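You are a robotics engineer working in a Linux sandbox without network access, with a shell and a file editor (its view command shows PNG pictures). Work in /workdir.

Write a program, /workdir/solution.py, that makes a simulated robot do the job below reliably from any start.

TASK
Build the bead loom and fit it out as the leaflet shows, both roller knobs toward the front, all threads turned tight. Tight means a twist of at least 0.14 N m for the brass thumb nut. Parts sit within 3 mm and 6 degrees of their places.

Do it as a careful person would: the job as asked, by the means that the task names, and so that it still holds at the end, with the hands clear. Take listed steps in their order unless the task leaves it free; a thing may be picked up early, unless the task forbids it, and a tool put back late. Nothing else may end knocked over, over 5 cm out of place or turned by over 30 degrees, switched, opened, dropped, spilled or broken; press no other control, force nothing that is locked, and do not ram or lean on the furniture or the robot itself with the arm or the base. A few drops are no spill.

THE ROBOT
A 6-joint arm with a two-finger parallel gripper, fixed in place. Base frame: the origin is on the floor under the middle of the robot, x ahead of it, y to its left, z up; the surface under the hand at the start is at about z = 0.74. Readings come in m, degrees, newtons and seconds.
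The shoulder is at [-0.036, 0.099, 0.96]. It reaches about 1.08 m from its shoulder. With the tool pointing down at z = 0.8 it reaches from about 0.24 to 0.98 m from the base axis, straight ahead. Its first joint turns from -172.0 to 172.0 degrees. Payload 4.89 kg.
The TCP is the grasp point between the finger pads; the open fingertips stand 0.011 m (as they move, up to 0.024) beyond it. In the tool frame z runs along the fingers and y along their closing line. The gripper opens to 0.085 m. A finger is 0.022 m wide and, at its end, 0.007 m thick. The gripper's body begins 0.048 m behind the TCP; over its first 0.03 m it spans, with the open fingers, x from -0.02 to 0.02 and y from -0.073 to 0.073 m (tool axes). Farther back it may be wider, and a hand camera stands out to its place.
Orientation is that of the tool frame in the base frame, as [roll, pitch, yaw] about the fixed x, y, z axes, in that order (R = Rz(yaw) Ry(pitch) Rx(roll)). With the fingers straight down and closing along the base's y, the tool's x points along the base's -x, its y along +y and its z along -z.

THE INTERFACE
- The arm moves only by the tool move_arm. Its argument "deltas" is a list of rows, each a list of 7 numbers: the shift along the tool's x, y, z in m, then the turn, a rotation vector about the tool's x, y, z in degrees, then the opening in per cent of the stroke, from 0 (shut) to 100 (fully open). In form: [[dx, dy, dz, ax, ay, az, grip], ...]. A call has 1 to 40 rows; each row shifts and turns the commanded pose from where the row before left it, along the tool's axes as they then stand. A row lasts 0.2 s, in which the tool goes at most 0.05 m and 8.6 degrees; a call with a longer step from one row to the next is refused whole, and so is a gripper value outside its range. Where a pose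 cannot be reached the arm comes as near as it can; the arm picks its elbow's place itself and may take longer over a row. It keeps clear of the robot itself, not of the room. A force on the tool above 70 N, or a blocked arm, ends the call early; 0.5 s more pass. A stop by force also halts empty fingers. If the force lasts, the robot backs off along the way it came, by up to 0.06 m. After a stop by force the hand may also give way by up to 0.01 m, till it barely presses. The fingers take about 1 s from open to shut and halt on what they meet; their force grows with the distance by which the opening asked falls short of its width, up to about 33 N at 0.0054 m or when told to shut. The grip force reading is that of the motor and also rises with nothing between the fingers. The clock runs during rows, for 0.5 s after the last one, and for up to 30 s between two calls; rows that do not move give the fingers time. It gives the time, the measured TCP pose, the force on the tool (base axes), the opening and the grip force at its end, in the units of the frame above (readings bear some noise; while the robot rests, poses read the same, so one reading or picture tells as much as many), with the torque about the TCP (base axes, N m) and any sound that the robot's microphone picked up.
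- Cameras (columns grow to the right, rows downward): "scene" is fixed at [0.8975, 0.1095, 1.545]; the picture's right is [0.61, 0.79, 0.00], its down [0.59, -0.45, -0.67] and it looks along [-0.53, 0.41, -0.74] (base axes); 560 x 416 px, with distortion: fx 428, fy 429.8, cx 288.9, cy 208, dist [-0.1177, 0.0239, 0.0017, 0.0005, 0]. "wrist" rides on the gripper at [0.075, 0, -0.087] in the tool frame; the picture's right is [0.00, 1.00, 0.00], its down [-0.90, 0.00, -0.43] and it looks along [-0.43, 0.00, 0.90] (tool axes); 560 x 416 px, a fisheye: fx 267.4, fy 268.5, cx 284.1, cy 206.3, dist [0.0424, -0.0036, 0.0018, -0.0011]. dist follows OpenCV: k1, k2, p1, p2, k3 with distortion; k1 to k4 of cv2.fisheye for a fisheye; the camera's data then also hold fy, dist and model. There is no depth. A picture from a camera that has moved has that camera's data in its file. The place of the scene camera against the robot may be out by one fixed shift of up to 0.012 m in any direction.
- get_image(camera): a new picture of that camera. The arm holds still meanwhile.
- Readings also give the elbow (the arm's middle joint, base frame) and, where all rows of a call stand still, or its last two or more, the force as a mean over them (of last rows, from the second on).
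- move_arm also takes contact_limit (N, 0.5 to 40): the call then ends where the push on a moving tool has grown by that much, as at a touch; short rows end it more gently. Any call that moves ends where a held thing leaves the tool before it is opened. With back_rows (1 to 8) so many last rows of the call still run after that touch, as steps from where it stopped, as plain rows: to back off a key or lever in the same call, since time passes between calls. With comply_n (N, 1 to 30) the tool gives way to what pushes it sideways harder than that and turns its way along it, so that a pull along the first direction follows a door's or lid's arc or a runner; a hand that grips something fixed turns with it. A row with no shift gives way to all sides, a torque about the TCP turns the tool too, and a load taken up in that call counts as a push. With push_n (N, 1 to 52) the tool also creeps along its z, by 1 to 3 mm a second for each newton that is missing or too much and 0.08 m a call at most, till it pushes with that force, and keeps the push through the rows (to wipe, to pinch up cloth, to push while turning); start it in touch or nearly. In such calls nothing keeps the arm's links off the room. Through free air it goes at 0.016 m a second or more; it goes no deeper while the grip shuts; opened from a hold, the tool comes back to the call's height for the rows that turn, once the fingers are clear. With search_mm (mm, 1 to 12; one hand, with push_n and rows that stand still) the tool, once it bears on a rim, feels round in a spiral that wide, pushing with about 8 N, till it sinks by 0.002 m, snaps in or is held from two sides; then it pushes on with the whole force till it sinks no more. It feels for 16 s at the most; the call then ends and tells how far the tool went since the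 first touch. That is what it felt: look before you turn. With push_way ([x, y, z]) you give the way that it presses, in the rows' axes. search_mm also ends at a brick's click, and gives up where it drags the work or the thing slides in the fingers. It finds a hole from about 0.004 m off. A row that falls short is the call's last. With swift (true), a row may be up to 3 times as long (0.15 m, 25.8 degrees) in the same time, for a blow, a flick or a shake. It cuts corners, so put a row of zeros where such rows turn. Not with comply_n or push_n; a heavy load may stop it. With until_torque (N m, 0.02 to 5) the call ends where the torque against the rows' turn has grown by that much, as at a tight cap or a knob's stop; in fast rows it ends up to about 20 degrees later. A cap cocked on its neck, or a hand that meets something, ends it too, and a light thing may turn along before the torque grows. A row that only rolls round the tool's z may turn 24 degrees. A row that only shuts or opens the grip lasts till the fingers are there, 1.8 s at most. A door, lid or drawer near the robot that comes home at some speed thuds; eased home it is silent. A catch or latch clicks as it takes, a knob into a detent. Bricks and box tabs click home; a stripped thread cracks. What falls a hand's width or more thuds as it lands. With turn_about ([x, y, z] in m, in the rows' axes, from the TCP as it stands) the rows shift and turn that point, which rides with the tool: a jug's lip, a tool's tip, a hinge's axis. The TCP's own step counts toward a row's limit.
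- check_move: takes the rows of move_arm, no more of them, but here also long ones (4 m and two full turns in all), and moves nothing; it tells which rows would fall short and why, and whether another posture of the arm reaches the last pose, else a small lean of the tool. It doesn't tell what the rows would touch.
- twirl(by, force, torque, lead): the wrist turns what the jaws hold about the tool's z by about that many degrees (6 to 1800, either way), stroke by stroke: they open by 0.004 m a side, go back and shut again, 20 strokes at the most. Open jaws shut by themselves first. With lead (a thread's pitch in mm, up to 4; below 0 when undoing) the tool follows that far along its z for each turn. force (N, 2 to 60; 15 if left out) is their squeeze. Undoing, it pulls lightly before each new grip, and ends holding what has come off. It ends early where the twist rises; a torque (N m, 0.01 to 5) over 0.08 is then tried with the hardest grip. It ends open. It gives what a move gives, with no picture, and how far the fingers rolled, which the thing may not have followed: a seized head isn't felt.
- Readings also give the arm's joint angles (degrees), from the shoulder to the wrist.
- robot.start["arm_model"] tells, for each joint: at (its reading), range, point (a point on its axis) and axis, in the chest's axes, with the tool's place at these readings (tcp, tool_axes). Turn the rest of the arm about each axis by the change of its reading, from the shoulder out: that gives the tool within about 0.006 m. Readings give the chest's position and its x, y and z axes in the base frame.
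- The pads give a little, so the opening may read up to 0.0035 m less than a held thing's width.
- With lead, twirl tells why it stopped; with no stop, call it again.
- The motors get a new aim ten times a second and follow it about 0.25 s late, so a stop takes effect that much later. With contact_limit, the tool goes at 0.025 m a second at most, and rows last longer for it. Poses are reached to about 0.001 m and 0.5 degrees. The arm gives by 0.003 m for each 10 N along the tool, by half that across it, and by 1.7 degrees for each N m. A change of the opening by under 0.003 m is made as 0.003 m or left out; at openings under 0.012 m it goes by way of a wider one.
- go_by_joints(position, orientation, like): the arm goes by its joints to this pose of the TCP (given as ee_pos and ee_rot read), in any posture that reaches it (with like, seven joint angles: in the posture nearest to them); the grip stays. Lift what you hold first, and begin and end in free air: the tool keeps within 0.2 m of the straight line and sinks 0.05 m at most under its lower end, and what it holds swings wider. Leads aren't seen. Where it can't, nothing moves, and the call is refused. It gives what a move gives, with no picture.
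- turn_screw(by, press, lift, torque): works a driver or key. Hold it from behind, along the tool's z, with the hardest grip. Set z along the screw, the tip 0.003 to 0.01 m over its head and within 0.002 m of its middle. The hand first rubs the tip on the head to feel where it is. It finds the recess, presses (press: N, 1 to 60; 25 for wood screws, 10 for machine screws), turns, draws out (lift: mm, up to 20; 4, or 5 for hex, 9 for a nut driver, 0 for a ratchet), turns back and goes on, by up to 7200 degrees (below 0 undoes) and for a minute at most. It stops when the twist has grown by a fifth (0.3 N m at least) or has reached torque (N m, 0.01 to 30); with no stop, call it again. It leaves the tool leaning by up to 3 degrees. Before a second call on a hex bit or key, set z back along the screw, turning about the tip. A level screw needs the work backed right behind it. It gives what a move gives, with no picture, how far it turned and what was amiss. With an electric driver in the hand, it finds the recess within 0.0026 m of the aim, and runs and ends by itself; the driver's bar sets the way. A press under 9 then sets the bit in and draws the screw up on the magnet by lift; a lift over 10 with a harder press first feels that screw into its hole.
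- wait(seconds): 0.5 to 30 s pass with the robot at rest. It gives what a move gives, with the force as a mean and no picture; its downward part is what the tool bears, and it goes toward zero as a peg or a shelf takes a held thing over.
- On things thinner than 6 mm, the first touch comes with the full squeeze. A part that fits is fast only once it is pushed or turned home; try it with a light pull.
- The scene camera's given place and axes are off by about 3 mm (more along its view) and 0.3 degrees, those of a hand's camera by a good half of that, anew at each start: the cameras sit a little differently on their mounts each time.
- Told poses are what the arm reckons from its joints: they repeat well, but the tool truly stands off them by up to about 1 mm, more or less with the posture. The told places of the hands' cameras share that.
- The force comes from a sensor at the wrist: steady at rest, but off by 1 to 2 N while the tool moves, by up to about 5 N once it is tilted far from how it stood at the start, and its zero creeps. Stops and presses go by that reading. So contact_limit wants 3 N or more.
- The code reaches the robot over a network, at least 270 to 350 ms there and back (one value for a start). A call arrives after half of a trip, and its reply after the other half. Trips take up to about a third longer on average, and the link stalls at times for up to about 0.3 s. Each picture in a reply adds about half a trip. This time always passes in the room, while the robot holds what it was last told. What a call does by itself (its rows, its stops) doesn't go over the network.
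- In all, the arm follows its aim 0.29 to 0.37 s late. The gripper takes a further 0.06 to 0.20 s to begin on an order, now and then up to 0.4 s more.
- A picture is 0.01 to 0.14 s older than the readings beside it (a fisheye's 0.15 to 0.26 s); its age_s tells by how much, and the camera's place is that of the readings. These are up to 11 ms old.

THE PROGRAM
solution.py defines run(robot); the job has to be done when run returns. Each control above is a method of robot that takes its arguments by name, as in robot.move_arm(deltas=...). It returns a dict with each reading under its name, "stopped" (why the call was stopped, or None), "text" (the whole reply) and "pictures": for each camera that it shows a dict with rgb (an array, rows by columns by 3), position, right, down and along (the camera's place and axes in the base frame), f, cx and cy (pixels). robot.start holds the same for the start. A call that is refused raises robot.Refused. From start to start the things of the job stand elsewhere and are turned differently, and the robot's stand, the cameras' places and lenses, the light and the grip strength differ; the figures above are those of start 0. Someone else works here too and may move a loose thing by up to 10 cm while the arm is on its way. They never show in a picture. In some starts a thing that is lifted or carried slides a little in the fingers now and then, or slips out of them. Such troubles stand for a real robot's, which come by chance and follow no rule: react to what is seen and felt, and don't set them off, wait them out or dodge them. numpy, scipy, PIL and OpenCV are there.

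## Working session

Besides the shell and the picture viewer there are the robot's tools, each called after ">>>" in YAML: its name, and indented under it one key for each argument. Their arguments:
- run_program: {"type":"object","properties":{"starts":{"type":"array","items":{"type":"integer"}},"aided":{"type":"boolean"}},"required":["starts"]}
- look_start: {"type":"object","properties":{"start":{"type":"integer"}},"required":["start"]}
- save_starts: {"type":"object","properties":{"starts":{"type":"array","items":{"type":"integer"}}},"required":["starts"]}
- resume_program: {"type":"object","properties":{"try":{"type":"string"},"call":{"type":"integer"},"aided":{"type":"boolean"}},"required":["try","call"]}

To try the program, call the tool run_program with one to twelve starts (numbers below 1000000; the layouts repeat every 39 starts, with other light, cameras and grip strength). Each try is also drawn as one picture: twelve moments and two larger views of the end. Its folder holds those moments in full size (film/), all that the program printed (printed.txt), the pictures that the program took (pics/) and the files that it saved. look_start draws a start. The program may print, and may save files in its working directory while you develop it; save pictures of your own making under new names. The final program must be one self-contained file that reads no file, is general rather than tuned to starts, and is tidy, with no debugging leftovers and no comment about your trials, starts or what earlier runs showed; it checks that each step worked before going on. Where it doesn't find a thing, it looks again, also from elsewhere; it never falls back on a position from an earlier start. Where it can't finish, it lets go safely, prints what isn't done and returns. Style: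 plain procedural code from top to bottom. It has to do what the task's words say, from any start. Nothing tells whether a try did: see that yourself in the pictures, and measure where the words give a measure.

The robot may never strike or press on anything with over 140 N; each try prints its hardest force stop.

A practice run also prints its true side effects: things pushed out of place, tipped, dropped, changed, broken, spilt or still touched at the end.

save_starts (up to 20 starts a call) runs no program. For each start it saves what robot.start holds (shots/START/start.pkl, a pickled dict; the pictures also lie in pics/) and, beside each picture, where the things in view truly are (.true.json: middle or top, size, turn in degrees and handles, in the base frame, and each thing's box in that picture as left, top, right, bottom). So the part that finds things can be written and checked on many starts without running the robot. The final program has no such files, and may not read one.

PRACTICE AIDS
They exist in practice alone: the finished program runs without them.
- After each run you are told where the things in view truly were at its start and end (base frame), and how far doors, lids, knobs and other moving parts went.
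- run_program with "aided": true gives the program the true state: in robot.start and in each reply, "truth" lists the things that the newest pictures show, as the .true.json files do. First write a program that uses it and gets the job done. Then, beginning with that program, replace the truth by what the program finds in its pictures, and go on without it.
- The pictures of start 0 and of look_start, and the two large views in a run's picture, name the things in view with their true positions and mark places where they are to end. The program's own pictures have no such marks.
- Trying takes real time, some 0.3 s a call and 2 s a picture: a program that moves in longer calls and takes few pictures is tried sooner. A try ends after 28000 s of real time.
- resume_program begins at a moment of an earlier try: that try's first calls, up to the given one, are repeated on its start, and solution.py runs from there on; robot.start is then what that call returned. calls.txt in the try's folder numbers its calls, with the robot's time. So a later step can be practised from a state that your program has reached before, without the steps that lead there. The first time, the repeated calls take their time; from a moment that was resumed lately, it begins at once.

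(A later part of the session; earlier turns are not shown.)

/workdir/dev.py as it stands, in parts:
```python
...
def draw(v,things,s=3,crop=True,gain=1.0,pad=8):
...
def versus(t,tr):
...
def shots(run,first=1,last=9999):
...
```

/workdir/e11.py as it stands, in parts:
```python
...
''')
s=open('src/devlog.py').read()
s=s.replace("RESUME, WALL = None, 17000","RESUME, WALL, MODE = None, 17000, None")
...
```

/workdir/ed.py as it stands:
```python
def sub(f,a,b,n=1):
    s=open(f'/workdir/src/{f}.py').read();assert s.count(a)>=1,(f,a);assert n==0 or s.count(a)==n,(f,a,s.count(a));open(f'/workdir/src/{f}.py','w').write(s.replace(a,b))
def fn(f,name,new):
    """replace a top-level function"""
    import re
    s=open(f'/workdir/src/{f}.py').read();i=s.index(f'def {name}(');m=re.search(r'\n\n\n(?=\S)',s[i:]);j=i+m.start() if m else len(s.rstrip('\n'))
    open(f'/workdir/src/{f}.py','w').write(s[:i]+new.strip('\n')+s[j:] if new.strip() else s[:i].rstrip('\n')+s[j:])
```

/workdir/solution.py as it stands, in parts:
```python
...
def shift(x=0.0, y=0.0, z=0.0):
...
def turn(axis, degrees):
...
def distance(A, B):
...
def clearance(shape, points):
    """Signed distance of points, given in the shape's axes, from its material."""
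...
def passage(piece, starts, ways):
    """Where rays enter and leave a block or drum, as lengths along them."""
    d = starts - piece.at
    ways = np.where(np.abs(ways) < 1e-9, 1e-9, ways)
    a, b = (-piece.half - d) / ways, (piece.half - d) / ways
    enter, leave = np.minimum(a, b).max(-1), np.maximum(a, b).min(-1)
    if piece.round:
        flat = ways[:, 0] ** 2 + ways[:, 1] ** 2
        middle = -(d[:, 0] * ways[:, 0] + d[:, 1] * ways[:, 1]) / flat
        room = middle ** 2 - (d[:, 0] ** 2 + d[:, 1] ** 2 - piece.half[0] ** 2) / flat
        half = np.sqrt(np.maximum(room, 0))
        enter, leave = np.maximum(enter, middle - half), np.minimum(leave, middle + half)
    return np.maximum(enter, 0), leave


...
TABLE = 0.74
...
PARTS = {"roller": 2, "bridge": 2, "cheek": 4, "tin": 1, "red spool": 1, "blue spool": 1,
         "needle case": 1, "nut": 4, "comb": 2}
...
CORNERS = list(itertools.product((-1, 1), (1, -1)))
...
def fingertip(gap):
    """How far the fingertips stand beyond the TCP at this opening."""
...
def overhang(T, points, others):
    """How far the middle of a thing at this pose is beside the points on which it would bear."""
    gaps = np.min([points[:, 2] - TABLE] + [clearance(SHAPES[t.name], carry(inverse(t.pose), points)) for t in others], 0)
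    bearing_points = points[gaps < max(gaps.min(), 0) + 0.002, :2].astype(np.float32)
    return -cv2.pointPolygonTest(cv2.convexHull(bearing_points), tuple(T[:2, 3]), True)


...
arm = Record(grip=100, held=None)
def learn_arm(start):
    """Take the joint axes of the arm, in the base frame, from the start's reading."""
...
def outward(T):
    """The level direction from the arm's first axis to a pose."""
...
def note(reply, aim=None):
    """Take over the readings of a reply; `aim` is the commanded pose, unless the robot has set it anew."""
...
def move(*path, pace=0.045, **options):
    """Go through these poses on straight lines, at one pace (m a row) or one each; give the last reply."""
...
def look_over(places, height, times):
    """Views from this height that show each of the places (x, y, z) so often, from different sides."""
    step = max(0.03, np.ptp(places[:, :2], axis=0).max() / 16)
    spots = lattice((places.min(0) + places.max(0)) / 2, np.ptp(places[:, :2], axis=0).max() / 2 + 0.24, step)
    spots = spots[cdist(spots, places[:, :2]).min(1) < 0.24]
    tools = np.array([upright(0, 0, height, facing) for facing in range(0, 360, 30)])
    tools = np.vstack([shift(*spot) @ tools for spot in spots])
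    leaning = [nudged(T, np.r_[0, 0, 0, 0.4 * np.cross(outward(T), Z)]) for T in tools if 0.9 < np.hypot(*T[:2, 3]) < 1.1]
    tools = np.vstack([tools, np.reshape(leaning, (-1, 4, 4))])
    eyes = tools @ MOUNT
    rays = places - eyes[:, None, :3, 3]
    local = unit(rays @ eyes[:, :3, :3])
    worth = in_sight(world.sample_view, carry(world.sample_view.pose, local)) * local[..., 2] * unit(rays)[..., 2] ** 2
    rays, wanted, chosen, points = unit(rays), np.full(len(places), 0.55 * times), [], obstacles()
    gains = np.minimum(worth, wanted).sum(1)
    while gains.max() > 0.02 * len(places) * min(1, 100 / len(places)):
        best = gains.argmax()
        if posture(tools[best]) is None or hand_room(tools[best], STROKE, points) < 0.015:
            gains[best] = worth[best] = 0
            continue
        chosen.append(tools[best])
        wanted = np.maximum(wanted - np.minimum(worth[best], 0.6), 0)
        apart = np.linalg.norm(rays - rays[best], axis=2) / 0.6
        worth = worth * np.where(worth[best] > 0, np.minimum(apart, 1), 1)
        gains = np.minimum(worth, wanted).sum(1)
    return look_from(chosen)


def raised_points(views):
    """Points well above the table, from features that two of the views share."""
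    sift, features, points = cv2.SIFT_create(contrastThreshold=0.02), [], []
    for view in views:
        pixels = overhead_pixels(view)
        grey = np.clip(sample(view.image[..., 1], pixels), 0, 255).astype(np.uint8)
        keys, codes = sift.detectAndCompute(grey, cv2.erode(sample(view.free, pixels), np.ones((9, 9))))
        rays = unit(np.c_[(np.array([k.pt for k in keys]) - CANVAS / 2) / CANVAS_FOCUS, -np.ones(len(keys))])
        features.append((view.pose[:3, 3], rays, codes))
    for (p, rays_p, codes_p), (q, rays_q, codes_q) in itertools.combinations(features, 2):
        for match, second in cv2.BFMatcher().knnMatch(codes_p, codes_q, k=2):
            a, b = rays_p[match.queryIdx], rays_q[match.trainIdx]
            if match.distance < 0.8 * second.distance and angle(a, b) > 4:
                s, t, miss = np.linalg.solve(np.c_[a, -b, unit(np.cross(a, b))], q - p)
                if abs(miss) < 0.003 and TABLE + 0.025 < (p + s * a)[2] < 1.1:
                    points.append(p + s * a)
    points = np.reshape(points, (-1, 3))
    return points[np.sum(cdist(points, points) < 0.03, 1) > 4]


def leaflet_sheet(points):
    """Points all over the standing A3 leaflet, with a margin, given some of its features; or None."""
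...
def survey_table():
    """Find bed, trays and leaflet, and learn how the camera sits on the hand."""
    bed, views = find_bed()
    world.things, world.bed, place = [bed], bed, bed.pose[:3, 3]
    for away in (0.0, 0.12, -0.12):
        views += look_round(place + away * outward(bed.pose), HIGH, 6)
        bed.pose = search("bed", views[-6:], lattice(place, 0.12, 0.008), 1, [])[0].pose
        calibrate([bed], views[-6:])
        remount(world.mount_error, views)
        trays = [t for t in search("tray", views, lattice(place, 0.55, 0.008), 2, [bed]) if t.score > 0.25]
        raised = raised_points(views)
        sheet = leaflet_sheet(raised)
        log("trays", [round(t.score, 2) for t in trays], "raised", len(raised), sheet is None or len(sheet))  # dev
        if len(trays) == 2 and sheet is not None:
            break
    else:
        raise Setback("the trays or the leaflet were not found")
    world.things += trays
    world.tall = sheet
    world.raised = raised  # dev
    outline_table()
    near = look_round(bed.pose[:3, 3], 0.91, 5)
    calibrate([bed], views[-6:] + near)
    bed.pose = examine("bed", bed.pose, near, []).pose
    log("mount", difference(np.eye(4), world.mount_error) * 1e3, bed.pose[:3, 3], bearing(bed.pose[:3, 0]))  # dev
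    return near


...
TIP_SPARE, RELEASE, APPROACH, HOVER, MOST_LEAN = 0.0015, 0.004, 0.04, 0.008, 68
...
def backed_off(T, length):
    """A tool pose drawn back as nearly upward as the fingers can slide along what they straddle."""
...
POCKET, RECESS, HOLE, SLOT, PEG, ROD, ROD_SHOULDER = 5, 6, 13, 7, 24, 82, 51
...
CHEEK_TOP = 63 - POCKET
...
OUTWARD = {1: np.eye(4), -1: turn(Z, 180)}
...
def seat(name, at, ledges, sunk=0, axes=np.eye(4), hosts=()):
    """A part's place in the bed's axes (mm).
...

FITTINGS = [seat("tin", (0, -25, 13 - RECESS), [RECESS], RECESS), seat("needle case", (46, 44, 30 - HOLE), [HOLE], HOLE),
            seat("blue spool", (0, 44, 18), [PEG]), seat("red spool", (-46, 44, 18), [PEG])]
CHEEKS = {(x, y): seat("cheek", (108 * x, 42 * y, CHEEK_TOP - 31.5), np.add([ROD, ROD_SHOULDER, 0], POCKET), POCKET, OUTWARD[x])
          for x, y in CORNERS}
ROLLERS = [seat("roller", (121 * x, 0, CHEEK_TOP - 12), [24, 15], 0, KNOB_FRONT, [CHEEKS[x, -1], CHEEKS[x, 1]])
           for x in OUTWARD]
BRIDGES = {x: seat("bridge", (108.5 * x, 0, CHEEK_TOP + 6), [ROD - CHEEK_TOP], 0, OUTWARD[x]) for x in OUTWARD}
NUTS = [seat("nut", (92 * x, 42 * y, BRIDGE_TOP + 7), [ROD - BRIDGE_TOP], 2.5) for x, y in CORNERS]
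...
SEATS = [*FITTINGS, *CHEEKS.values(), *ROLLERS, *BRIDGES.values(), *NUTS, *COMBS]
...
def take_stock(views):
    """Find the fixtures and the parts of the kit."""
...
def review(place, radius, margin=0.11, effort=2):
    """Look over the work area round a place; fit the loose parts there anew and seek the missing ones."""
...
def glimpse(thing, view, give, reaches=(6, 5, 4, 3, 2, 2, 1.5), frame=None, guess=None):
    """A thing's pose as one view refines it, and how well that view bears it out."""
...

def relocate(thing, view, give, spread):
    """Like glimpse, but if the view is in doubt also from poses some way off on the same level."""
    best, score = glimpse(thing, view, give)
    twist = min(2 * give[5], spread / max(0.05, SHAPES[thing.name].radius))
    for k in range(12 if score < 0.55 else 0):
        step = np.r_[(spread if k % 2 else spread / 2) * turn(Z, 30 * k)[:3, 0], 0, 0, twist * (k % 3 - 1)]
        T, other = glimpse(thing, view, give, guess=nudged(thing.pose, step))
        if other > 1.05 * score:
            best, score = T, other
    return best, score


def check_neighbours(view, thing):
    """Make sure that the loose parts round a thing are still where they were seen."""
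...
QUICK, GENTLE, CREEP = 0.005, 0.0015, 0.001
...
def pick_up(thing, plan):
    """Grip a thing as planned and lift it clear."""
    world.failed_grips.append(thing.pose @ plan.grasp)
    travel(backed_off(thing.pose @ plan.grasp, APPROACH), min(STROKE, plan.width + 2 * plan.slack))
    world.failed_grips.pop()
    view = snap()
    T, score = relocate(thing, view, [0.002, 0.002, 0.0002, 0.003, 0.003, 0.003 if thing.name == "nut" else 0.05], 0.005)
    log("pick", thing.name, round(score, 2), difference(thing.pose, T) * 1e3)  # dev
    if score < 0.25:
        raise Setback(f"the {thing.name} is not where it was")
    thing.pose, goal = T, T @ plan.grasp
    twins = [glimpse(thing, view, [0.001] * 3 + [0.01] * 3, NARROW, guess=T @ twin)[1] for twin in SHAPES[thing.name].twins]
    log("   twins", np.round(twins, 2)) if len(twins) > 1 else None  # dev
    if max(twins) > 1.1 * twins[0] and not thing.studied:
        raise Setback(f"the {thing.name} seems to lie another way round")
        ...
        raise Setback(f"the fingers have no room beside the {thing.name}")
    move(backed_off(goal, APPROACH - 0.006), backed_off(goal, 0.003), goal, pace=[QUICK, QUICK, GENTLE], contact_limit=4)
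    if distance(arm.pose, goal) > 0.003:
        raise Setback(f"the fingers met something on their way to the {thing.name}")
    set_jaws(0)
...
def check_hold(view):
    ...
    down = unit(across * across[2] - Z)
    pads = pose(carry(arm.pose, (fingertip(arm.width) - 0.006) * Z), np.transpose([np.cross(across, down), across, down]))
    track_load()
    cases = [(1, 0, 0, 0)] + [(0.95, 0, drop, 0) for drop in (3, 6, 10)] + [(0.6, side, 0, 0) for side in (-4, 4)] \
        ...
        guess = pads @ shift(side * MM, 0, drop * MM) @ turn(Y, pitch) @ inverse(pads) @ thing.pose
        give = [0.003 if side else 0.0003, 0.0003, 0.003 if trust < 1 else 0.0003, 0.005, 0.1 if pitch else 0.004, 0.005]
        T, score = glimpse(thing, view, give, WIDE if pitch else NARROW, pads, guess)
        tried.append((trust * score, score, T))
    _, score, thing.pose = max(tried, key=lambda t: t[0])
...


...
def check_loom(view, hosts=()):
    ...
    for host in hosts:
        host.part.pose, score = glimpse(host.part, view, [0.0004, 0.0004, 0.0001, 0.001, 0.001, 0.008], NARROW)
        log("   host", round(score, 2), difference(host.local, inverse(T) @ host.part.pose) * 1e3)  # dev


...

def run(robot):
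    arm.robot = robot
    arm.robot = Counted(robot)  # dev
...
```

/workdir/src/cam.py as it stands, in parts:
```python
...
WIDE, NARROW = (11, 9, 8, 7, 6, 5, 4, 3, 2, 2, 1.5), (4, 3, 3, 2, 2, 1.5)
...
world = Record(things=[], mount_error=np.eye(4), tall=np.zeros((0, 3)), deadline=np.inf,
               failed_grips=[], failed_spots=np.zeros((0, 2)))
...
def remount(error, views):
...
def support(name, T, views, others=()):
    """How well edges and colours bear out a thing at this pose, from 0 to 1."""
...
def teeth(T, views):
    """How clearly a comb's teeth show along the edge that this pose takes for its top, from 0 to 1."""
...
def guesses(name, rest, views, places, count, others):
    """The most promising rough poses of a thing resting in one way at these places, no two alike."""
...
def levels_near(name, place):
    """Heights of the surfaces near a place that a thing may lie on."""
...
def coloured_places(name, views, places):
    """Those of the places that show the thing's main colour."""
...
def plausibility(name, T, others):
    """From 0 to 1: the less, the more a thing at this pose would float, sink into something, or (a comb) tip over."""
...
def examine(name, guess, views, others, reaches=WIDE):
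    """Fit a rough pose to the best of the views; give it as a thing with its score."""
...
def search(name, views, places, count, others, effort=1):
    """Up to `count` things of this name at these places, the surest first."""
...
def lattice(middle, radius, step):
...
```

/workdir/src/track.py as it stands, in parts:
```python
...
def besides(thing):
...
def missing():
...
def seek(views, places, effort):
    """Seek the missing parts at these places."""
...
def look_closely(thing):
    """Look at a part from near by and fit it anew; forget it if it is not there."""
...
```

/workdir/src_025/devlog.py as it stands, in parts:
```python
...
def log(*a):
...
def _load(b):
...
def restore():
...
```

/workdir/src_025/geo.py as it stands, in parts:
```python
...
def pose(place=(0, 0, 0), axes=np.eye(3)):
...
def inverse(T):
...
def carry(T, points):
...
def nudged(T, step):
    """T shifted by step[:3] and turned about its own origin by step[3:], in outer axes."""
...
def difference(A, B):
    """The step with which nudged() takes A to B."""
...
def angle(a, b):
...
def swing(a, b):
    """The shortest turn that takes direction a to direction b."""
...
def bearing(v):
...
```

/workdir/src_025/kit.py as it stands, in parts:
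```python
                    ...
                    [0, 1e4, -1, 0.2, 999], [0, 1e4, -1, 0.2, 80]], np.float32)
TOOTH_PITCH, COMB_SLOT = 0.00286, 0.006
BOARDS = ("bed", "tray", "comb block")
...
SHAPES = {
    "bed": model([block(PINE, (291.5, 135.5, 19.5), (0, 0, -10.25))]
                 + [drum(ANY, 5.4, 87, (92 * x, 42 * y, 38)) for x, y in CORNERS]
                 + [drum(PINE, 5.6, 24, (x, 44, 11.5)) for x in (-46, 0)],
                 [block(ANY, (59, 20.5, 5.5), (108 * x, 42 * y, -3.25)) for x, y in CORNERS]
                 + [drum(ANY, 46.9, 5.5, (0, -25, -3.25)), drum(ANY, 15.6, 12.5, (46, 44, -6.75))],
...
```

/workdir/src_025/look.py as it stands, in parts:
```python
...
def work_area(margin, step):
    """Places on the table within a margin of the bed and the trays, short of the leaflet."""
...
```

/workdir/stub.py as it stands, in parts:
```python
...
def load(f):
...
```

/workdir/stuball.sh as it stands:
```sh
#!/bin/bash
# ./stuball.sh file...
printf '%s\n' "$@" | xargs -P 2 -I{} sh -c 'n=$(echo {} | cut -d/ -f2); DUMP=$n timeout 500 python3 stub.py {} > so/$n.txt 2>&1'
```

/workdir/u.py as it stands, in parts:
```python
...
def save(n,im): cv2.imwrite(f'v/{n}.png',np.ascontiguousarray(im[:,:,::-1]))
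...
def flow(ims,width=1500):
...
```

```bash
cd /workdir && cat > t53.py <<'E'
"""redo the comb search offline: python3 t53.py RUN"""
import os,sys; os.environ['STUB']='1'
from dev import *
import dev,re
for d in sys.argv[1:]:
    run=d.split('/')[1]
    st=sorted(glob.glob(d+'/state*.pkl'),key=lambda f:int(re.findall(r'state(\d+)',f)[0]))[0]
    dev._load(open(st,'rb').read()); err=world.mount_error
    txt=open(d+'/log.txt').read()
    a=int(re.search(r'p(\d+)\] mount',txt).group(1)); b=int(re.search(r'p(\d+)\] found roller',txt).group(1))
    V=list(shots(run,a-4,b).values()); remount(err,V)
    old=[t for t in world.things if t.name=='comb']
    world.things=[t for t in world.things if t.name!='comb']
    dev.log=lambda *a:None
    pl=work_area(0.11,0.004); t0=time.time()
    for e in (1,4): seek(V,pl,e)
    n=int(d.split('start')[1])%39
    tr=json.load(open(f'shots/{n}/pics/000_scene.true.json'))['things']
    print(run,f'L{n}',missing() or '','; '.join(versus(t,tr)[0][5:] for t in world.things if t.name=='comb'),'| old','; '.join(versus(t,tr)[0][5:] for t in old),f'{time.time()-t0:.0f}s',flush=True)
E
ls -d runs/02[2345]* | xargs -P 2 -n 7 python3 t53.py 2>&1 | sed 's/0\././g'
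```

```text
022_start78 L0  .49 d1.5; .47 d1.3 | old .49 d1.5; .47 d1.3 17s
023_start100 L22  .75 d.2; .68 d.4 | old .75 d.2; .68 d.4 18s
022_start83 L5  .80 d.6; .77 d.8 | old .80 d.6; .77 d.8 17s
023_start101 L23  .66 d1.8 t7/0; .65 d.4 | old .66 d1.8 t7/0; .65 d.4 16s
022_start91 L13  .67 d.7 t14/14; .67 d.1 t16/15 | old .67 d.7 t14/14; .67 d.1 t16/15 14s
023_start103 L25  .65 d.5; .64 d.6 | old .65 d.5; .64 d.6 17s
022_start94 L16  .79 d.6; b .52 d5.1 t109/90 | old .79 d.6; b .52 d5.1 t109/90 17s
023_start104 L26  .67 d1.9; .61 d.5 | old .70 d1.9; .61 d.5 16s
023_start106 L28  .72 d.3; .61 d.9 t14/16 | old .72 d.3; .60 d.8 t14/16 17s
022_start96 L18 {'comb': 1} .59 d1.8 | old .60 d1.8; .54 d.8 t90/90 27s
023_start107 L29  .71 d2.1; .69 d1.1 | old .71 d2.1; .69 d1.1 17s
022_start98 L20  .71 d.5; .66 d.5 | old .71 d.5; .66 d.5 16s
023_start108 L30  .66 d.8; .65 d.9 t11/13 | old .66 d.8; .55 d3.3 t19/13 16s
022_start99 L21  .62 d1.0 t114/113; .60 d1.2 | old .62 d1.0 t114/113; .60 d1.2 16s
024_start109 L31  .57 d.7 t116/112; .50 d.7 | old .57 d.7 t116/112; .50 d.7 15s
025_start122 L5  .81 d.3; .75 d.3 | old .81 d.3; .75 d.3 17s
024_start110 L32  .71 d.6; .65 d.2 | old .71 d.6; .43 d3.0 16s
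025_start128 L11  .74 d.9; .72 d1.1 | old .74 d.9; .72 d1.1 16s
024_start111 L33  .72 d.5; .71 d.3 | old .72 d.5; .71 d.3 17s
025_start133 L16  .74 d1.0; .61 d1.3 t90/90 | old .76 d1.1; .61 d1.3 t90/90 18s
024_start112 L34  .66 d1.0; .62 d.6 t117/113 | old .66 d1.0; .64 d.9 t115/113 16s
025_start138 L21  .73 d.3; .58 d1.7 t119/113 | old .73 d.3; .58 d1.7 t119/113 16s
024_start113 L35  .78 d1.1; .64 d.5 t90/90 | old .78 d1.1; .50 d.5 t90/90 17s
025_start146 L29  .76 d1.9; .75 d.4 | old .76 d1.9; .75 d.4 17s
024_start114 L36  .70 d1.2; .61 d1.2 t90/90 | old .70 d1.2; .60 d1.2 t90/90 16s
025_start148 L31  .72 d.6; .64 d1.1 t115/112 | old .72 d.6; .64 d1.1 t115/112 16s
024_start116 L38  .73 d.7; .67 d.6 | old .72 d.7; .67 d.6 16s
025_start149 L32  .61 d.2; .50 d.9 | old .61 d.2; .50 d.9 24s
```

```bash
cd /workdir && cat > t50.py <<'E'
import os; os.environ['STUB']='1'
from dev import *
import dev
for a,b in ((139,142),(152,155),(165,168)):
    S=shots('025_start133',a,b); V=list(S.values())
    v=V[-1]; world.things=list(v.things); world.mount_error=v.err
    c=min([t for t in v.things if t.name=='comb'],key=lambda t:np.linalg.norm(t.pose[:2,3]-[.62,-.148]))
    print(c.pose[:3,3],angle(c.pose[:3,2],Z))
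    dev.look_over=lambda *a:V
    look_closely(c); print('  ->',world.things[-1].pose[:3,3])
E
python3 t50.py
```

```text
[ 0.6198 -0.1474  0.743 ] 89.99230864626064
[   0.0     5 #0 p0] close comb [0.601  0.4238] [-0.1315  0.1993 -0.003 ] 90
  -> [ 0.6197 -0.1472  0.743 ]
[ 0.6169 -0.1531  0.7408] 104.63644741469074
[   0.0    11 #0 p0] close comb [0.2779 0.4552] [5.7711 0.9999 6.1218] 112
  -> [ 0.6227 -0.1521  0.7469]
[ 0.6172 -0.1515  0.743 ] 90.01007141079234
[   0.0    17 #0 p0] close comb [0.3455 0.622 ] [-11.8491 -12.0956   0.0159] 90
  -> [ 0.6053 -0.1636  0.743 ]
```

```bash
cd /workdir && cat > t50.py <<'E'
import os; os.environ['STUB']='1'
from dev import *
import dev
S=shots('025_start133',152,155); V=list(S.values())
v=V[-1]; world.things=list(v.things); world.mount_error=v.err
c=min([t for t in v.things if t.name=='comb'],key=lambda t:np.linalg.norm(t.pose[:2,3]-[.62,-.148]))
world.things=o=besides(c)
def parts(T): return np.round([support('comb',T,V,o),plausibility('comb',T,o),teeth(T,V)],2)
pl=coloured_places('comb',V,lattice(c.pose[:3,3],0.02,0.002)); print(len(pl))
R=[]
for rest in SHAPES['comb'].rests:
    for T in guesses('comb',rest,V,pl,10,o):
        a=examine('comb',T,V,o,NARROW); b=examine('comb',T,V,o,WIDE); R+=[a,b]
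        print(rest[0],T[:3,3],round(bearing(T[:3,1])),'->',round(a.score,2),a.pose[:3,3],round(angle(a.pose[:3,2],Z)),parts(a.pose),round(b.score,2))
best=max(R,key=lambda t:t.score)
save('a',flow([draw(v,[x],3,True,1,25) for x in (best,) for v in V]))
E
python3 t50.py
```

```text
315
[0. 0. 1.] [ 0.6089 -0.1451  0.751 ] -144 -> 0.23 [ 0.609  -0.1448  0.751 ] 0 [0.26 1.   0.89] 0.2
[0. 0. 1.] [ 0.6089 -0.1451  0.751 ] -126 -> 0.21 [ 0.6091 -0.1455  0.751 ] 180 [0.24 1.   0.87] 0.31
[0. 0. 1.] [ 0.6089 -0.1451  0.759 ] -144 -> 0.16 [ 0.6094 -0.1447  0.759 ] 180 [0.22 1.   0.91] 0.16
[0. 0. 1.] [ 0.6309 -0.1451  0.7707] -126 -> 0.07 [ 0.6331 -0.1446  0.7685] 7 [0.21 1.   0.32] 0.05
[0. 0. 1.] [ 0.6329 -0.1411  0.7707] -126 -> 0.03 [ 0.6341 -0.1406  0.7707] 0 [0.17 1.   0.2 ] 0.11
[0. 0. 1.] [ 0.6289 -0.1371  0.751 ] -162 -> 0.14 [ 0.6292 -0.1378  0.751 ] 0 [0.22 1.   0.77] 0.06
[0. 0. 1.] [ 0.6329 -0.1511  0.751 ] -126 -> 0.0 [ 0.6338 -0.1511  0.7517] 7 [0.22 0.   0.2 ] 0.04
[0. 0. 1.] [ 0.6089 -0.1691  0.751 ] 144 -> 0.02 [ 0.6082 -0.1688  0.751 ] 0 [0.21 0.75 0.13] 0.02
[0. 0. 1.] [ 0.6309 -0.1531  0.751 ] -144 -> 0.01 [ 0.6317 -0.1522  0.751 ] 180 [0.15 0.5  0.09] 0.0
[0. 0. 1.] [ 0.6129 -0.1711  0.751 ] 144 -> 0.02 [ 0.6119 -0.1707  0.751 ] 0 [0.23 0.46 0.15] 0.01
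[1. 0. 0.] [ 0.6169 -0.1531  0.743 ] 39 -> 0.2 [ 0.6179 -0.1536  0.743 ] 90 [0.43 0.5  0.94] 0.33
[1. 0. 0.] [ 0.6189 -0.1531  0.743 ] 56 -> 0.23 [ 0.6184 -0.154   0.743 ] 90 [0.47 0.5  0.96] 0.42
[1. 0. 0.] [ 0.6169 -0.1531  0.751 ] 39 -> 0.2 [ 0.6181 -0.1533  0.751 ] 90 [0.33 0.6  0.95] 0.4
[1. 0. 0.] [ 0.6309 -0.1391  0.743 ] 39 -> 0.23 [ 0.6302 -0.1387  0.743 ] 90 [0.35 1.   0.89] 0.14
[1. 0. 0.] [ 0.6029 -0.1391  0.743 ] -133 -> 0.2 [ 0.6034 -0.1396  0.746 ] 106 [0.28 0.72 0.99] 0.19
[1. 0. 0.] [ 0.5989 -0.1451  0.743 ] -133 -> 0.13 [ 0.5988 -0.145   0.7495] 123 [0.22 0.6  0.98] 0.19
[1. 0. 0.] [ 0.6249 -0.1391  0.7627] 56 -> 0.12 [ 0.6241 -0.1402  0.7617] 96 [0.17 1.   0.74] 0.14
[1. 0. 0.] [ 0.6309 -0.1471  0.7627] 39 -> 0.11 [ 0.6285 -0.147   0.7627] 90 [0.18 0.97 0.7 ] 0.02
```

View /workdir/v/a.png

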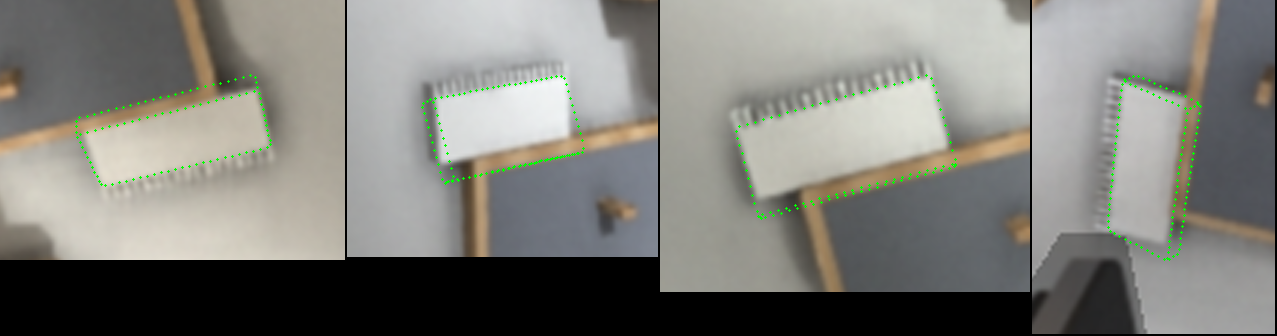

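```bash
cd /workdir && cat > p11.py <<'E'
from ed import *
fn('cam','polish','''
def flat_poses(T):
    """Where a comb lies flat if the roots of its teeth were taken for their tips at this pose."""
    level = swing(T[:3, 0] * np.sign(T[2, 0]), Z)[:3, :3] @ T[:3, :3]
    place = carry(T, TOOTH_HEIGHT * Z)
    return [pose([*place[:2], top + 0.003], level) for top in levels_near("comb", place)]


def polish(thing, views, others):
    """The best fit of a thing when it is begun anew from poses near its own."""
    jitter = np.random.default_rng(0).normal(size=(6, 6)) * [0.0015, 0.0015, 0.002, 0.1, 0.1, 0.05]
    for step, reaches in zip(jitter, [WIDE, NARROW, NARROW] * 2):
        again = examine(thing.name, nudged(thing.pose, step), views, others, reaches)
        thing = again if again.score > thing.score else thing
    starts = flat_poses(thing.pose) if thing.name == "comb" and abs(thing.pose[2, 0]) > 0.7 else []
    return max([thing] + [examine(thing.name, T, views, others, NARROW) for T in starts], key=lambda t: t.score)
''')
sub('kit','TOOTH_PITCH, COMB_SLOT = 0.00286, 0.006','TOOTH_PITCH, TOOTH_HEIGHT, COMB_SLOT = 0.00286, 0.0035, 0.006')
E
python3 p11.py; cat > t50.py <<'E'
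import os; os.environ['STUB']='1'
from dev import *
import dev
for a,b in ((139,142),(152,155),(165,168)):
    S=shots('025_start133',a,b); V=list(S.values())
    v=V[-1]; world.things=list(v.things); world.mount_error=v.err
    c=min([t for t in v.things if t.name=='comb'],key=lambda t:np.linalg.norm(t.pose[:2,3]-[.62,-.148]))
    dev.look_over=lambda *a:V
    look_closely(c); print('  ->',world.things[-1].pose[:3,3])
E
python3 t50.py; ls -d runs/022_start9[469] runs/024_start1{09,12,13,14} runs/025_start1{38,48} | xargs -P 2 -n 5 python3 t53.py 2>&1 | sed 's/0\././g'
```

```text
[   0.0     6 #0 p0] close comb [0.601  0.6015] [-0.1305  0.1983 -0.0026] 90
  -> [ 0.6197 -0.1472  0.743 ]
[   0.0    11 #0 p0] close comb [0.6143 0.6144] [-0.4982  0.9138  2.191 ] 90
  -> [ 0.6164 -0.1522  0.743 ]
[   0.0    17 #0 p0] close comb [0.3455 0.622 ] [-11.8491 -12.0956   0.0159] 90
  -> [ 0.6053 -0.1636  0.743 ]
024_start113 L35  .78 d1.1; .64 d.5 t90/90 | old .78 d1.1; .50 d.5 t90/90 14s
022_start94 L16  .79 d.6; .63 d.3 t90/90 | old .79 d.6; b .52 d5.1 t109/90 15s
022_start96 L18  .59 d1.8; .57 d.6 t90/90 | old .60 d1.8; .54 d.8 t90/90 17s
024_start114 L36  .70 d1.2; .61 d1.2 t90/90 | old .70 d1.2; .60 d1.2 t90/90 18s
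025_start138 L21  .73 d.3; .58 d1.7 t119/113 | old .73 d.3; .58 d1.7 t119/113 15s
022_start99 L21  .62 d1.0 t114/113; .60 d1.2 | old .62 d1.0 t114/113; .60 d1.2 16s
024_start109 L31  .57 d.7 t116/112; .50 d.7 | old .57 d.7 t116/112; .50 d.7 15s
025_start148 L31  .72 d.6; .64 d1.1 t115/112 | old .72 d.6; .64 d1.1 t115/112 16s
024_start112 L34  .66 d1.0; .62 d.6 t117/113 | old .66 d1.0; .64 d.9 t115/113 17s
```

```bash
cd /workdir && grep -n "# dev" src/{geo,kit,cam,kin,mot,look,grip,plan,track,job}.py | grep -v -E "^\S+\s+log\(" | cut -c1-190; cat stub.py; python3 -m pyflakes --version 2>&1 | head -1; python3 -m pylint --version 2>&1 | head -1
```

```text
src/mot.py:133:    arm.time, arm.reply = reply["time"], {k: v for k, v in reply.items() if k != "pictures"}  # dev
src/look.py:9:    record(view)  # dev
src/look.py:144:    world.raised = raised  # dev
src/job.py:421:    arm.robot = Counted(robot)  # dev
src/job.py:423:        if not restore():  # dev
src/job.py:429:        if MODE == "survey": return checkpoint()  # dev
src/job.py:430:        if MODE == "right": return right_all()  # dev
src/job.py:433:                checkpoint()  # dev
src/job.py:435:        checkpoint()  # dev
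"""logic run with ideal robot and ideal sight: python3 stub.py statefile [first seat] """
import os,sys; os.environ['STUB']='1'
from dev import *
import dev
G=vars(dev)
class Fake:
    Refused=RuntimeError
    def __init__(s): s.T=arm.pose.copy(); s.j=np.degrees(arm.joints); s.gap=arm.gap; s.t=0; s.width=None; s.turned=0; s.calls=0
    def reply(s,stopped=None,tq=0):
        ja=np.zeros(7); ja[arm.used]=s.j
        return dict(ee_pos=s.T[:3,3].copy(),ee_rot=Rotation.from_matrix(s.T[:3,:3]).as_euler('xyz',degrees=True),stopped=stopped,finger_gap=s.gap,time=s.t,text='',contact_force=[0,0,0],torque=[0,0,tq],**{'joint angles':ja,'mean force':[0,0,0]})
    def move_arm(s,deltas,**o):
        assert 1<=len(deltas)<=40,len(deltas); s.t+=0.85; s.calls+=1
        for r in deltas:
            r=np.array(r,float); s.t+=0.2; assert 0<=r[6]<=100
            assert np.linalg.norm(r[:3])<=0.05 and (np.linalg.norm(r[3:6])<=8.6 or not r[:5].any() and abs(r[5])<=24),r
            s.T=s.T@nudged(np.eye(4),np.r_[r[:3],np.radians(r[3:6])]); s.gap=r[6]*STROKE/100 if r[6] or not s.width else s.width
            if not r[:5].any():
                s.j[5]+=r[5]; assert abs(s.j[5])<175,s.j
                if r[6]==0 and r[5]>0:
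                    s.turned+=r[5]
                    if s.turned>2160: return s.reply('torque' if 'until_torque' in o else None,0.21)
        j=joints_for(s.T)
        if j is None: print('   (no easy joints)',s.T[:3,3])
        else: s.j=np.degrees(j)
        return s.reply()
    def twirl(s,**k): s.t+=10; s.gap=s.width+0.008; return dict(s.reply(None,0.2),text='rose to the torque')
    def wait(s,**k): return s.reply(None,0.21*(s.turned>2000))
def install():
    fake=arm.robot=Fake(); arm.aim=arm.pose; world.deadline=np.inf
    pick=G['pick_up']
    def pick_up(thing,plan): fake.width=plan.width; fake.turned=0; pick(thing,plan)
    def look_closely(thing): thing.studied=True
    def check_hold(view): track_load(); return 0.7
    def lower(T,ledges,first=()): move(T,pace=QUICK); return 0
    G.update(pick_up=pick_up,snap=lambda:world.sample_view,relocate=lambda t,*a,**k:(t.pose,.7),glimpse=lambda t,*a,**k:(t.pose,.7),check_hold=check_hold,
      check_neighbours=lambda *a:None,look_closely=look_closely,review=lambda *a,**k:None,review_loom=lambda *a:[],review_seat=lambda *a:None,lower=lower,checkpoint=lambda:None,verify_seat=lambda *a:True)
    full=G['log']
    G['log']=lambda *a: full(*a) if os.environ.get('V') or a[0] in('PLAN','SETBACK','SETBACK in free_hand','SLOW') else None
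    return fake
def load(f):
    if f.endswith('.pkl'): dev._load(open(f,'rb').read()); world.deadline=np.inf
    else:
        load_scene(f)
    for t in world.things: t.studied=getattr(t,'studied',False); t.doubted=False
    for t in loose_parts('nut') if f.startswith(('runs/010','runs/011')) else []:
        if angle(t.pose[:3,2],Z)<25: t.pose=pose([*t.pose[:2,3],ground(t.pose[None,:3,3])[0]+0.0069])
if __name__=='__main__':
    load(sys.argv[1]); fake=install(); t0=time.process_time()
    order=eval(sys.argv[2]) if len(sys.argv)>2 else SEATS
    try:
        for place in order:
            if not place.done:
                if os.environ.get('DUMP'): open(f"so/{os.environ['DUMP']}_{SEATS.index(place)}.pkl",'wb').write(dev._state())
                fill(place)
        print('RESULT ok',sys.argv[1],round(fake.t),'s',fake.calls,'calls',round(time.process_time()-t0),'cpu')
    except Setback as e: print('RESULT FAIL',sys.argv[1],e,missing(),round(time.process_time()-t0),'cpu')
python3.13: No module named pyflakes
python3.13: No module named pylint
```

```bash
cd /workdir && cat > p12.py <<'E'
from ed import *
sub('job','''        host.part.pose, score = glimpse(host.part, view, [0.0004, 0.0004, 0.0001, 0.001, 0.001, 0.008], NARROW)
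        log("   host", round(score, 2), difference(host.local, inverse(T) @ host.part.pose) * 1e3)  # dev
''','''        host.part.pose = glimpse(host.part, view, [0.0004, 0.0004, 0.0001, 0.001, 0.001, 0.008], NARROW)[0]
''')
sub('job','''        if not restore():  # dev
            learn_arm(robot.start)
            note(robot.start)
            take_stock(survey_table())
            if missing():
                review(world.bed.pose[:3, 3], 2, 0.14, 4)
''','''        get_bearings(robot.start)
''')
sub('job','''def run(robot):
''','''def get_bearings(start):
    """Learn the arm, then find the bed and all of the kit."""
    learn_arm(start)
    note(start)
    take_stock(survey_table())
    if missing():
        review(world.bed.pose[:3, 3], 2, 0.14, 4)


def run(robot):
''')
sub('look','''        bed.pose = search("bed", views[-6:], lattice(place, 0.12, 0.008), 1, [])[0].pose
''','''        for again in search("bed", views[-6:], lattice(place, 0.12, 0.008), 1, []):
            bed.pose = again.pose
''')
s=open('src/devlog.py').read()
open('src/devlog.py','w').write(s+'''_bearings = get_bearings
def get_bearings(start): return restore() or _bearings(start)
''')
s=open('src/geo.py').read()
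open('src/geo.py','w').write('''"""Build the bead loom and fit it out as its leaflet shows.

The wrist camera finds the bed and the parts by fitting solid models of them to pictures from several sides.
The seats are then filled in the leaflet's order. For each, a part is stood upright if need be, gripped, looked
at in the fingers, felt into its seat and looked at again; a nut is then turned down until it is tight.
After a setback the hand is freed, the table is looked over anew and the step is taken up again.
"""
'''+s)
E
python3 p12.py && cat > final.sh <<'E'
#!/bin/bash
# builds the clean program
cd /workdir; for f in $(cat src/ORDER); do cat src/$f.py; done | grep -v '  # dev$' > solution.py; python3 -m py_compile solution.py
E
chmod +x final.sh && ./final.sh && cat > lint.py <<'E'
import ast,builtins,collections,symtable
src=open('solution.py').read(); t=ast.parse(src)
loads=collections.Counter(n.id for n in ast.walk(t) if isinstance(n,ast.Name) and isinstance(n.ctx,ast.Load))
top=symtable.symtable(src,'s','exec'); G={s.get_name() for s in top.get_symbols() if s.is_assigned() or s.is_imported() or s.is_namespace()}
print('unused globals',[g for g in G if not loads[g]])
def walk(tb):
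    for s in tb.get_symbols():
        if s.is_global() and s.get_name() not in G and not hasattr(builtins,s.get_name()): print('undefined',tb.get_name(),s.get_name())
    for c in tb.get_children(): walk(c)
walk(top)
for f in [n for n in t.body if isinstance(n,ast.FunctionDef)]:
    L={n.id for n in ast.walk(f) if isinstance(n,ast.Name) and isinstance(n.ctx,ast.Load)}
    S={n.id for n in ast.walk(f) if isinstance(n,ast.Name) and isinstance(n.ctx,ast.Store)}|{a.arg for a in f.args.args}
    if S-L-{'_'}: print('unused in',f.name,S-L-{'_'})
    if S&G: print('shadows in',f.name,S&G)
A=collections.Counter(n.attr for n in ast.walk(t) if isinstance(n,ast.Attribute) and isinstance(n.ctx,ast.Load))
W={n.attr for n in ast.walk(t) if isinstance(n,ast.Attribute) and isinstance(n.ctx,ast.Store)}|{k.arg for n in ast.walk(t) if isinstance(n,ast.Call) and getattr(n.func,'id','')=='Record' for k in n.keywords}
print('attrs never read',[w for w in W if not A[w]])
print('long lines',[(i+1,len(l)) for i,l in enumerate(src.split('\n')) if len(l)>120]); print(len(src.split('\n')),'lines')
E
python3 lint.py; grep -n -i -E "dev|log\(|debug|start [0-9]|trial" solution.py
```

```text
unused globals ['run']
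shadows in shift {'x', 'z', 'y'}
shadows in passage {'room'}
shadows in hand_blocks {'z', 'y'}
shadows in teeth {'z', 'x', 'y'}
shadows in stripes {'x', 'y'}
shadows in upright {'facing', 'x', 'z', 'y'}
shadows in look_over {'facing'}
unused in raised_points {'t'}
shadows in survey_table {'raised'}
shadows in grasps {'x', 'y'}
shadows in relocate {'spread'}
shadows in seat_part {'thread'}
attrs never read []
long lines [(724, 122), (1111, 122), (1414, 121), (1416, 128), (1665, 121), (1669, 124), (1677, 121), (1694, 122), (1701, 121)]
2058 lines
368:    view.grey = np.log(picture["rgb"].mean(2).astype(np.float32) + 10)
377:    some = np.log(image[::4, ::4][view.free[::4, ::4] > 0])
380:    view.image = image * np.exp(np.log(180) - white).astype(np.float32)
386:    logs = np.log(rgb + 1e-3)
1289:                    merit = np.log(min(touch.sum(), 300)) - lever / 0.025 - width / 0.1 - np.sum((leans / 60) ** 2) \
```

```bash
cd /workdir && cat > p13.py <<'E'
from ed import *
sub('geo','''        room = middle ** 2 - (d[:, 0] ** 2 + d[:, 1] ** 2 - piece.half[0] ** 2) / flat
        half = np.sqrt(np.maximum(room, 0))
''','''        square = middle ** 2 - (d[:, 0] ** 2 + d[:, 1] ** 2 - piece.half[0] ** 2) / flat
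        half = np.sqrt(np.maximum(square, 0))
''')
fn('kin','upright','''
def upright(x, y, z, heading):
    """The tool pointing down, its camera looking toward this heading."""
    return shift(x, y, z) @ turn(Z, heading) @ turn(Y, 180)
''')
sub('look','upright(0, 0, height, facing) for facing in','upright(0, 0, height, heading) for heading in')
sub('look','s, t, miss = np','s, _, miss = np')
sub('look','''        raised = raised_points(views)
        sheet = leaflet_sheet(raised)
''','''        sheet = leaflet_sheet(raised_points(views))
''')
sub('look',', "raised", len(raised), sheet is None',', sheet is None')
sub('look','    world.raised = raised  # dev\n','')
sub('look','''    leaning = [nudged(T, np.r_[0, 0, 0, 0.4 * np.cross(outward(T), Z)]) for T in tools if 0.9 < np.hypot(*T[:2, 3]) < 1.1]
''','''    leaning = [nudged(T, np.r_[0, 0, 0, 0.4 * np.cross(outward(T), Z)])
               for T in tools if 0.9 < np.hypot(*T[:2, 3]) < 1.1]
''')
sub('track','def relocate(thing, view, give, spread):','def relocate(thing, view, give, leeway):')
sub('track','2 * give[5], spread /','2 * give[5], leeway /')
sub('track','(spread if k % 2 else spread / 2)','(leeway if k % 2 else leeway / 2)')
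sub('cam','''    gaps = np.min([points[:, 2] - TABLE] + [clearance(SHAPES[t.name], carry(inverse(t.pose), points)) for t in others], 0)
''','''    gaps = [clearance(SHAPES[t.name], carry(inverse(t.pose), points)) for t in others]
    gaps = np.min(gaps + [points[:, 2] - TABLE], 0)
''')
sub('plan','''FITTINGS = [seat("tin", (0, -25, 13 - RECESS), [RECESS], RECESS), seat("needle case", (46, 44, 30 - HOLE), [HOLE], HOLE),
            seat("blue spool", (0, 44, 18), [PEG]), seat("red spool", (-46, 44, 18), [PEG])]
CHEEKS = {(x, y): seat("cheek", (108 * x, 42 * y, CHEEK_TOP - 31.5), np.add([ROD, ROD_SHOULDER, 0], POCKET), POCKET, OUTWARD[x])
          for x, y in CORNERS}
''','''FITTINGS = [seat("tin", (0, -25, 13 - RECESS), [RECESS], RECESS),
            seat("needle case", (46, 44, 30 - HOLE), [HOLE], HOLE),
            seat("blue spool", (0, 44, 18), [PEG]),
            seat("red spool", (-46, 44, 18), [PEG])]
CHEEKS = {(x, y): seat("cheek", (108 * x, 42 * y, CHEEK_TOP - 31.5), np.add([ROD, ROD_SHOULDER, 0], POCKET), POCKET,
                       OUTWARD[x]) for x, y in CORNERS}
''')
sub('job','''    T, score = relocate(thing, view, [0.002, 0.002, 0.0002, 0.003, 0.003, 0.003 if thing.name == "nut" else 0.05], 0.005)
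''','''    spin = 0.003 if thing.name == "nut" else 0.05
    T, score = relocate(thing, view, [0.002, 0.002, 0.0002, 0.003, 0.003, spin], 0.005)
''')
sub('job','''    twins = [glimpse(thing, view, [0.001] * 3 + [0.01] * 3, NARROW, guess=T @ twin)[1] for twin in SHAPES[thing.name].twins]
''','''    twins = [glimpse(thing, view, [0.001] * 3 + [0.01] * 3, NARROW, guess=T @ twin)[1]
             for twin in SHAPES[thing.name].twins]
''')
sub('job','''    move(backed_off(goal, APPROACH - 0.006), backed_off(goal, 0.003), goal, pace=[QUICK, QUICK, GENTLE], contact_limit=4)
''','''    move(backed_off(goal, APPROACH - 0.006), backed_off(goal, 0.003), goal, pace=[QUICK, QUICK, GENTLE],
         contact_limit=4)
''')
sub('job','''    pads = pose(carry(arm.pose, (fingertip(arm.width) - 0.006) * Z), np.transpose([np.cross(across, down), across, down]))
''','''    axes = np.transpose([np.cross(across, down), across, down])
    pads = pose(carry(arm.pose, (fingertip(arm.width) - 0.006) * Z), axes)
''')
sub('job','''        give = [0.003 if side else 0.0003, 0.0003, 0.003 if trust < 1 else 0.0003, 0.005, 0.1 if pitch else 0.004, 0.005]
''','''        give = [0.003 if side else 0.0003, 0.0003, 0.003 if trust < 1 else 0.0003,
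                0.005, 0.1 if pitch else 0.004, 0.005]
''')
E
python3 p13.py && ./stuball.sh runs/025_start138/state60.pkl runs/022_start94/state64.pkl; grep -h RESULT so/025_start138.txt so/022_start94.txt; cat > t50.py <<'E'
import os; os.environ['STUB']='1'
from dev import *
import dev
# neighbour check on all pick views of the last runs: no false alarms wanted
import re
for run in ('025_start138','025_start128','025_start149'):
    ps=[int(m) for m in re.findall(r'p(\d+)\] pick',open(f'runs/{run}/log.txt').read())]
    S=shots(run); n=0
    for p in ps:
        v=S[p]; world.things=v.things
        for t in v.things: t.doubted=False
        for s in SEATS: s.part=None
        thing=min([t for t in v.things if t.name in PARTS],key=lambda t:distance(t.pose,v.tool))
        try: check_neighbours(v,thing); n+=1
        except Setback as e: print(run,p,e)
    print(run,n,'clear of',len(ps))
E
python3 t50.py; ./final.sh; python3 lint.py | tail -4; rm -rf src_026; cp -r src src_026; cp solution.py solution_026.py
```

```text
RESULT ok runs/025_start138/state60.pkl 898 s 325 calls 38 cpu
RESULT ok runs/022_start94/state64.pkl 887 s 315 calls 34 cpu
025_start138 7 clear of 7
025_start128 27 clear of 27
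025_start149 24 clear of 24
shadows in seat_part {'thread'}
attrs never read []
long lines []
2066 lines
```

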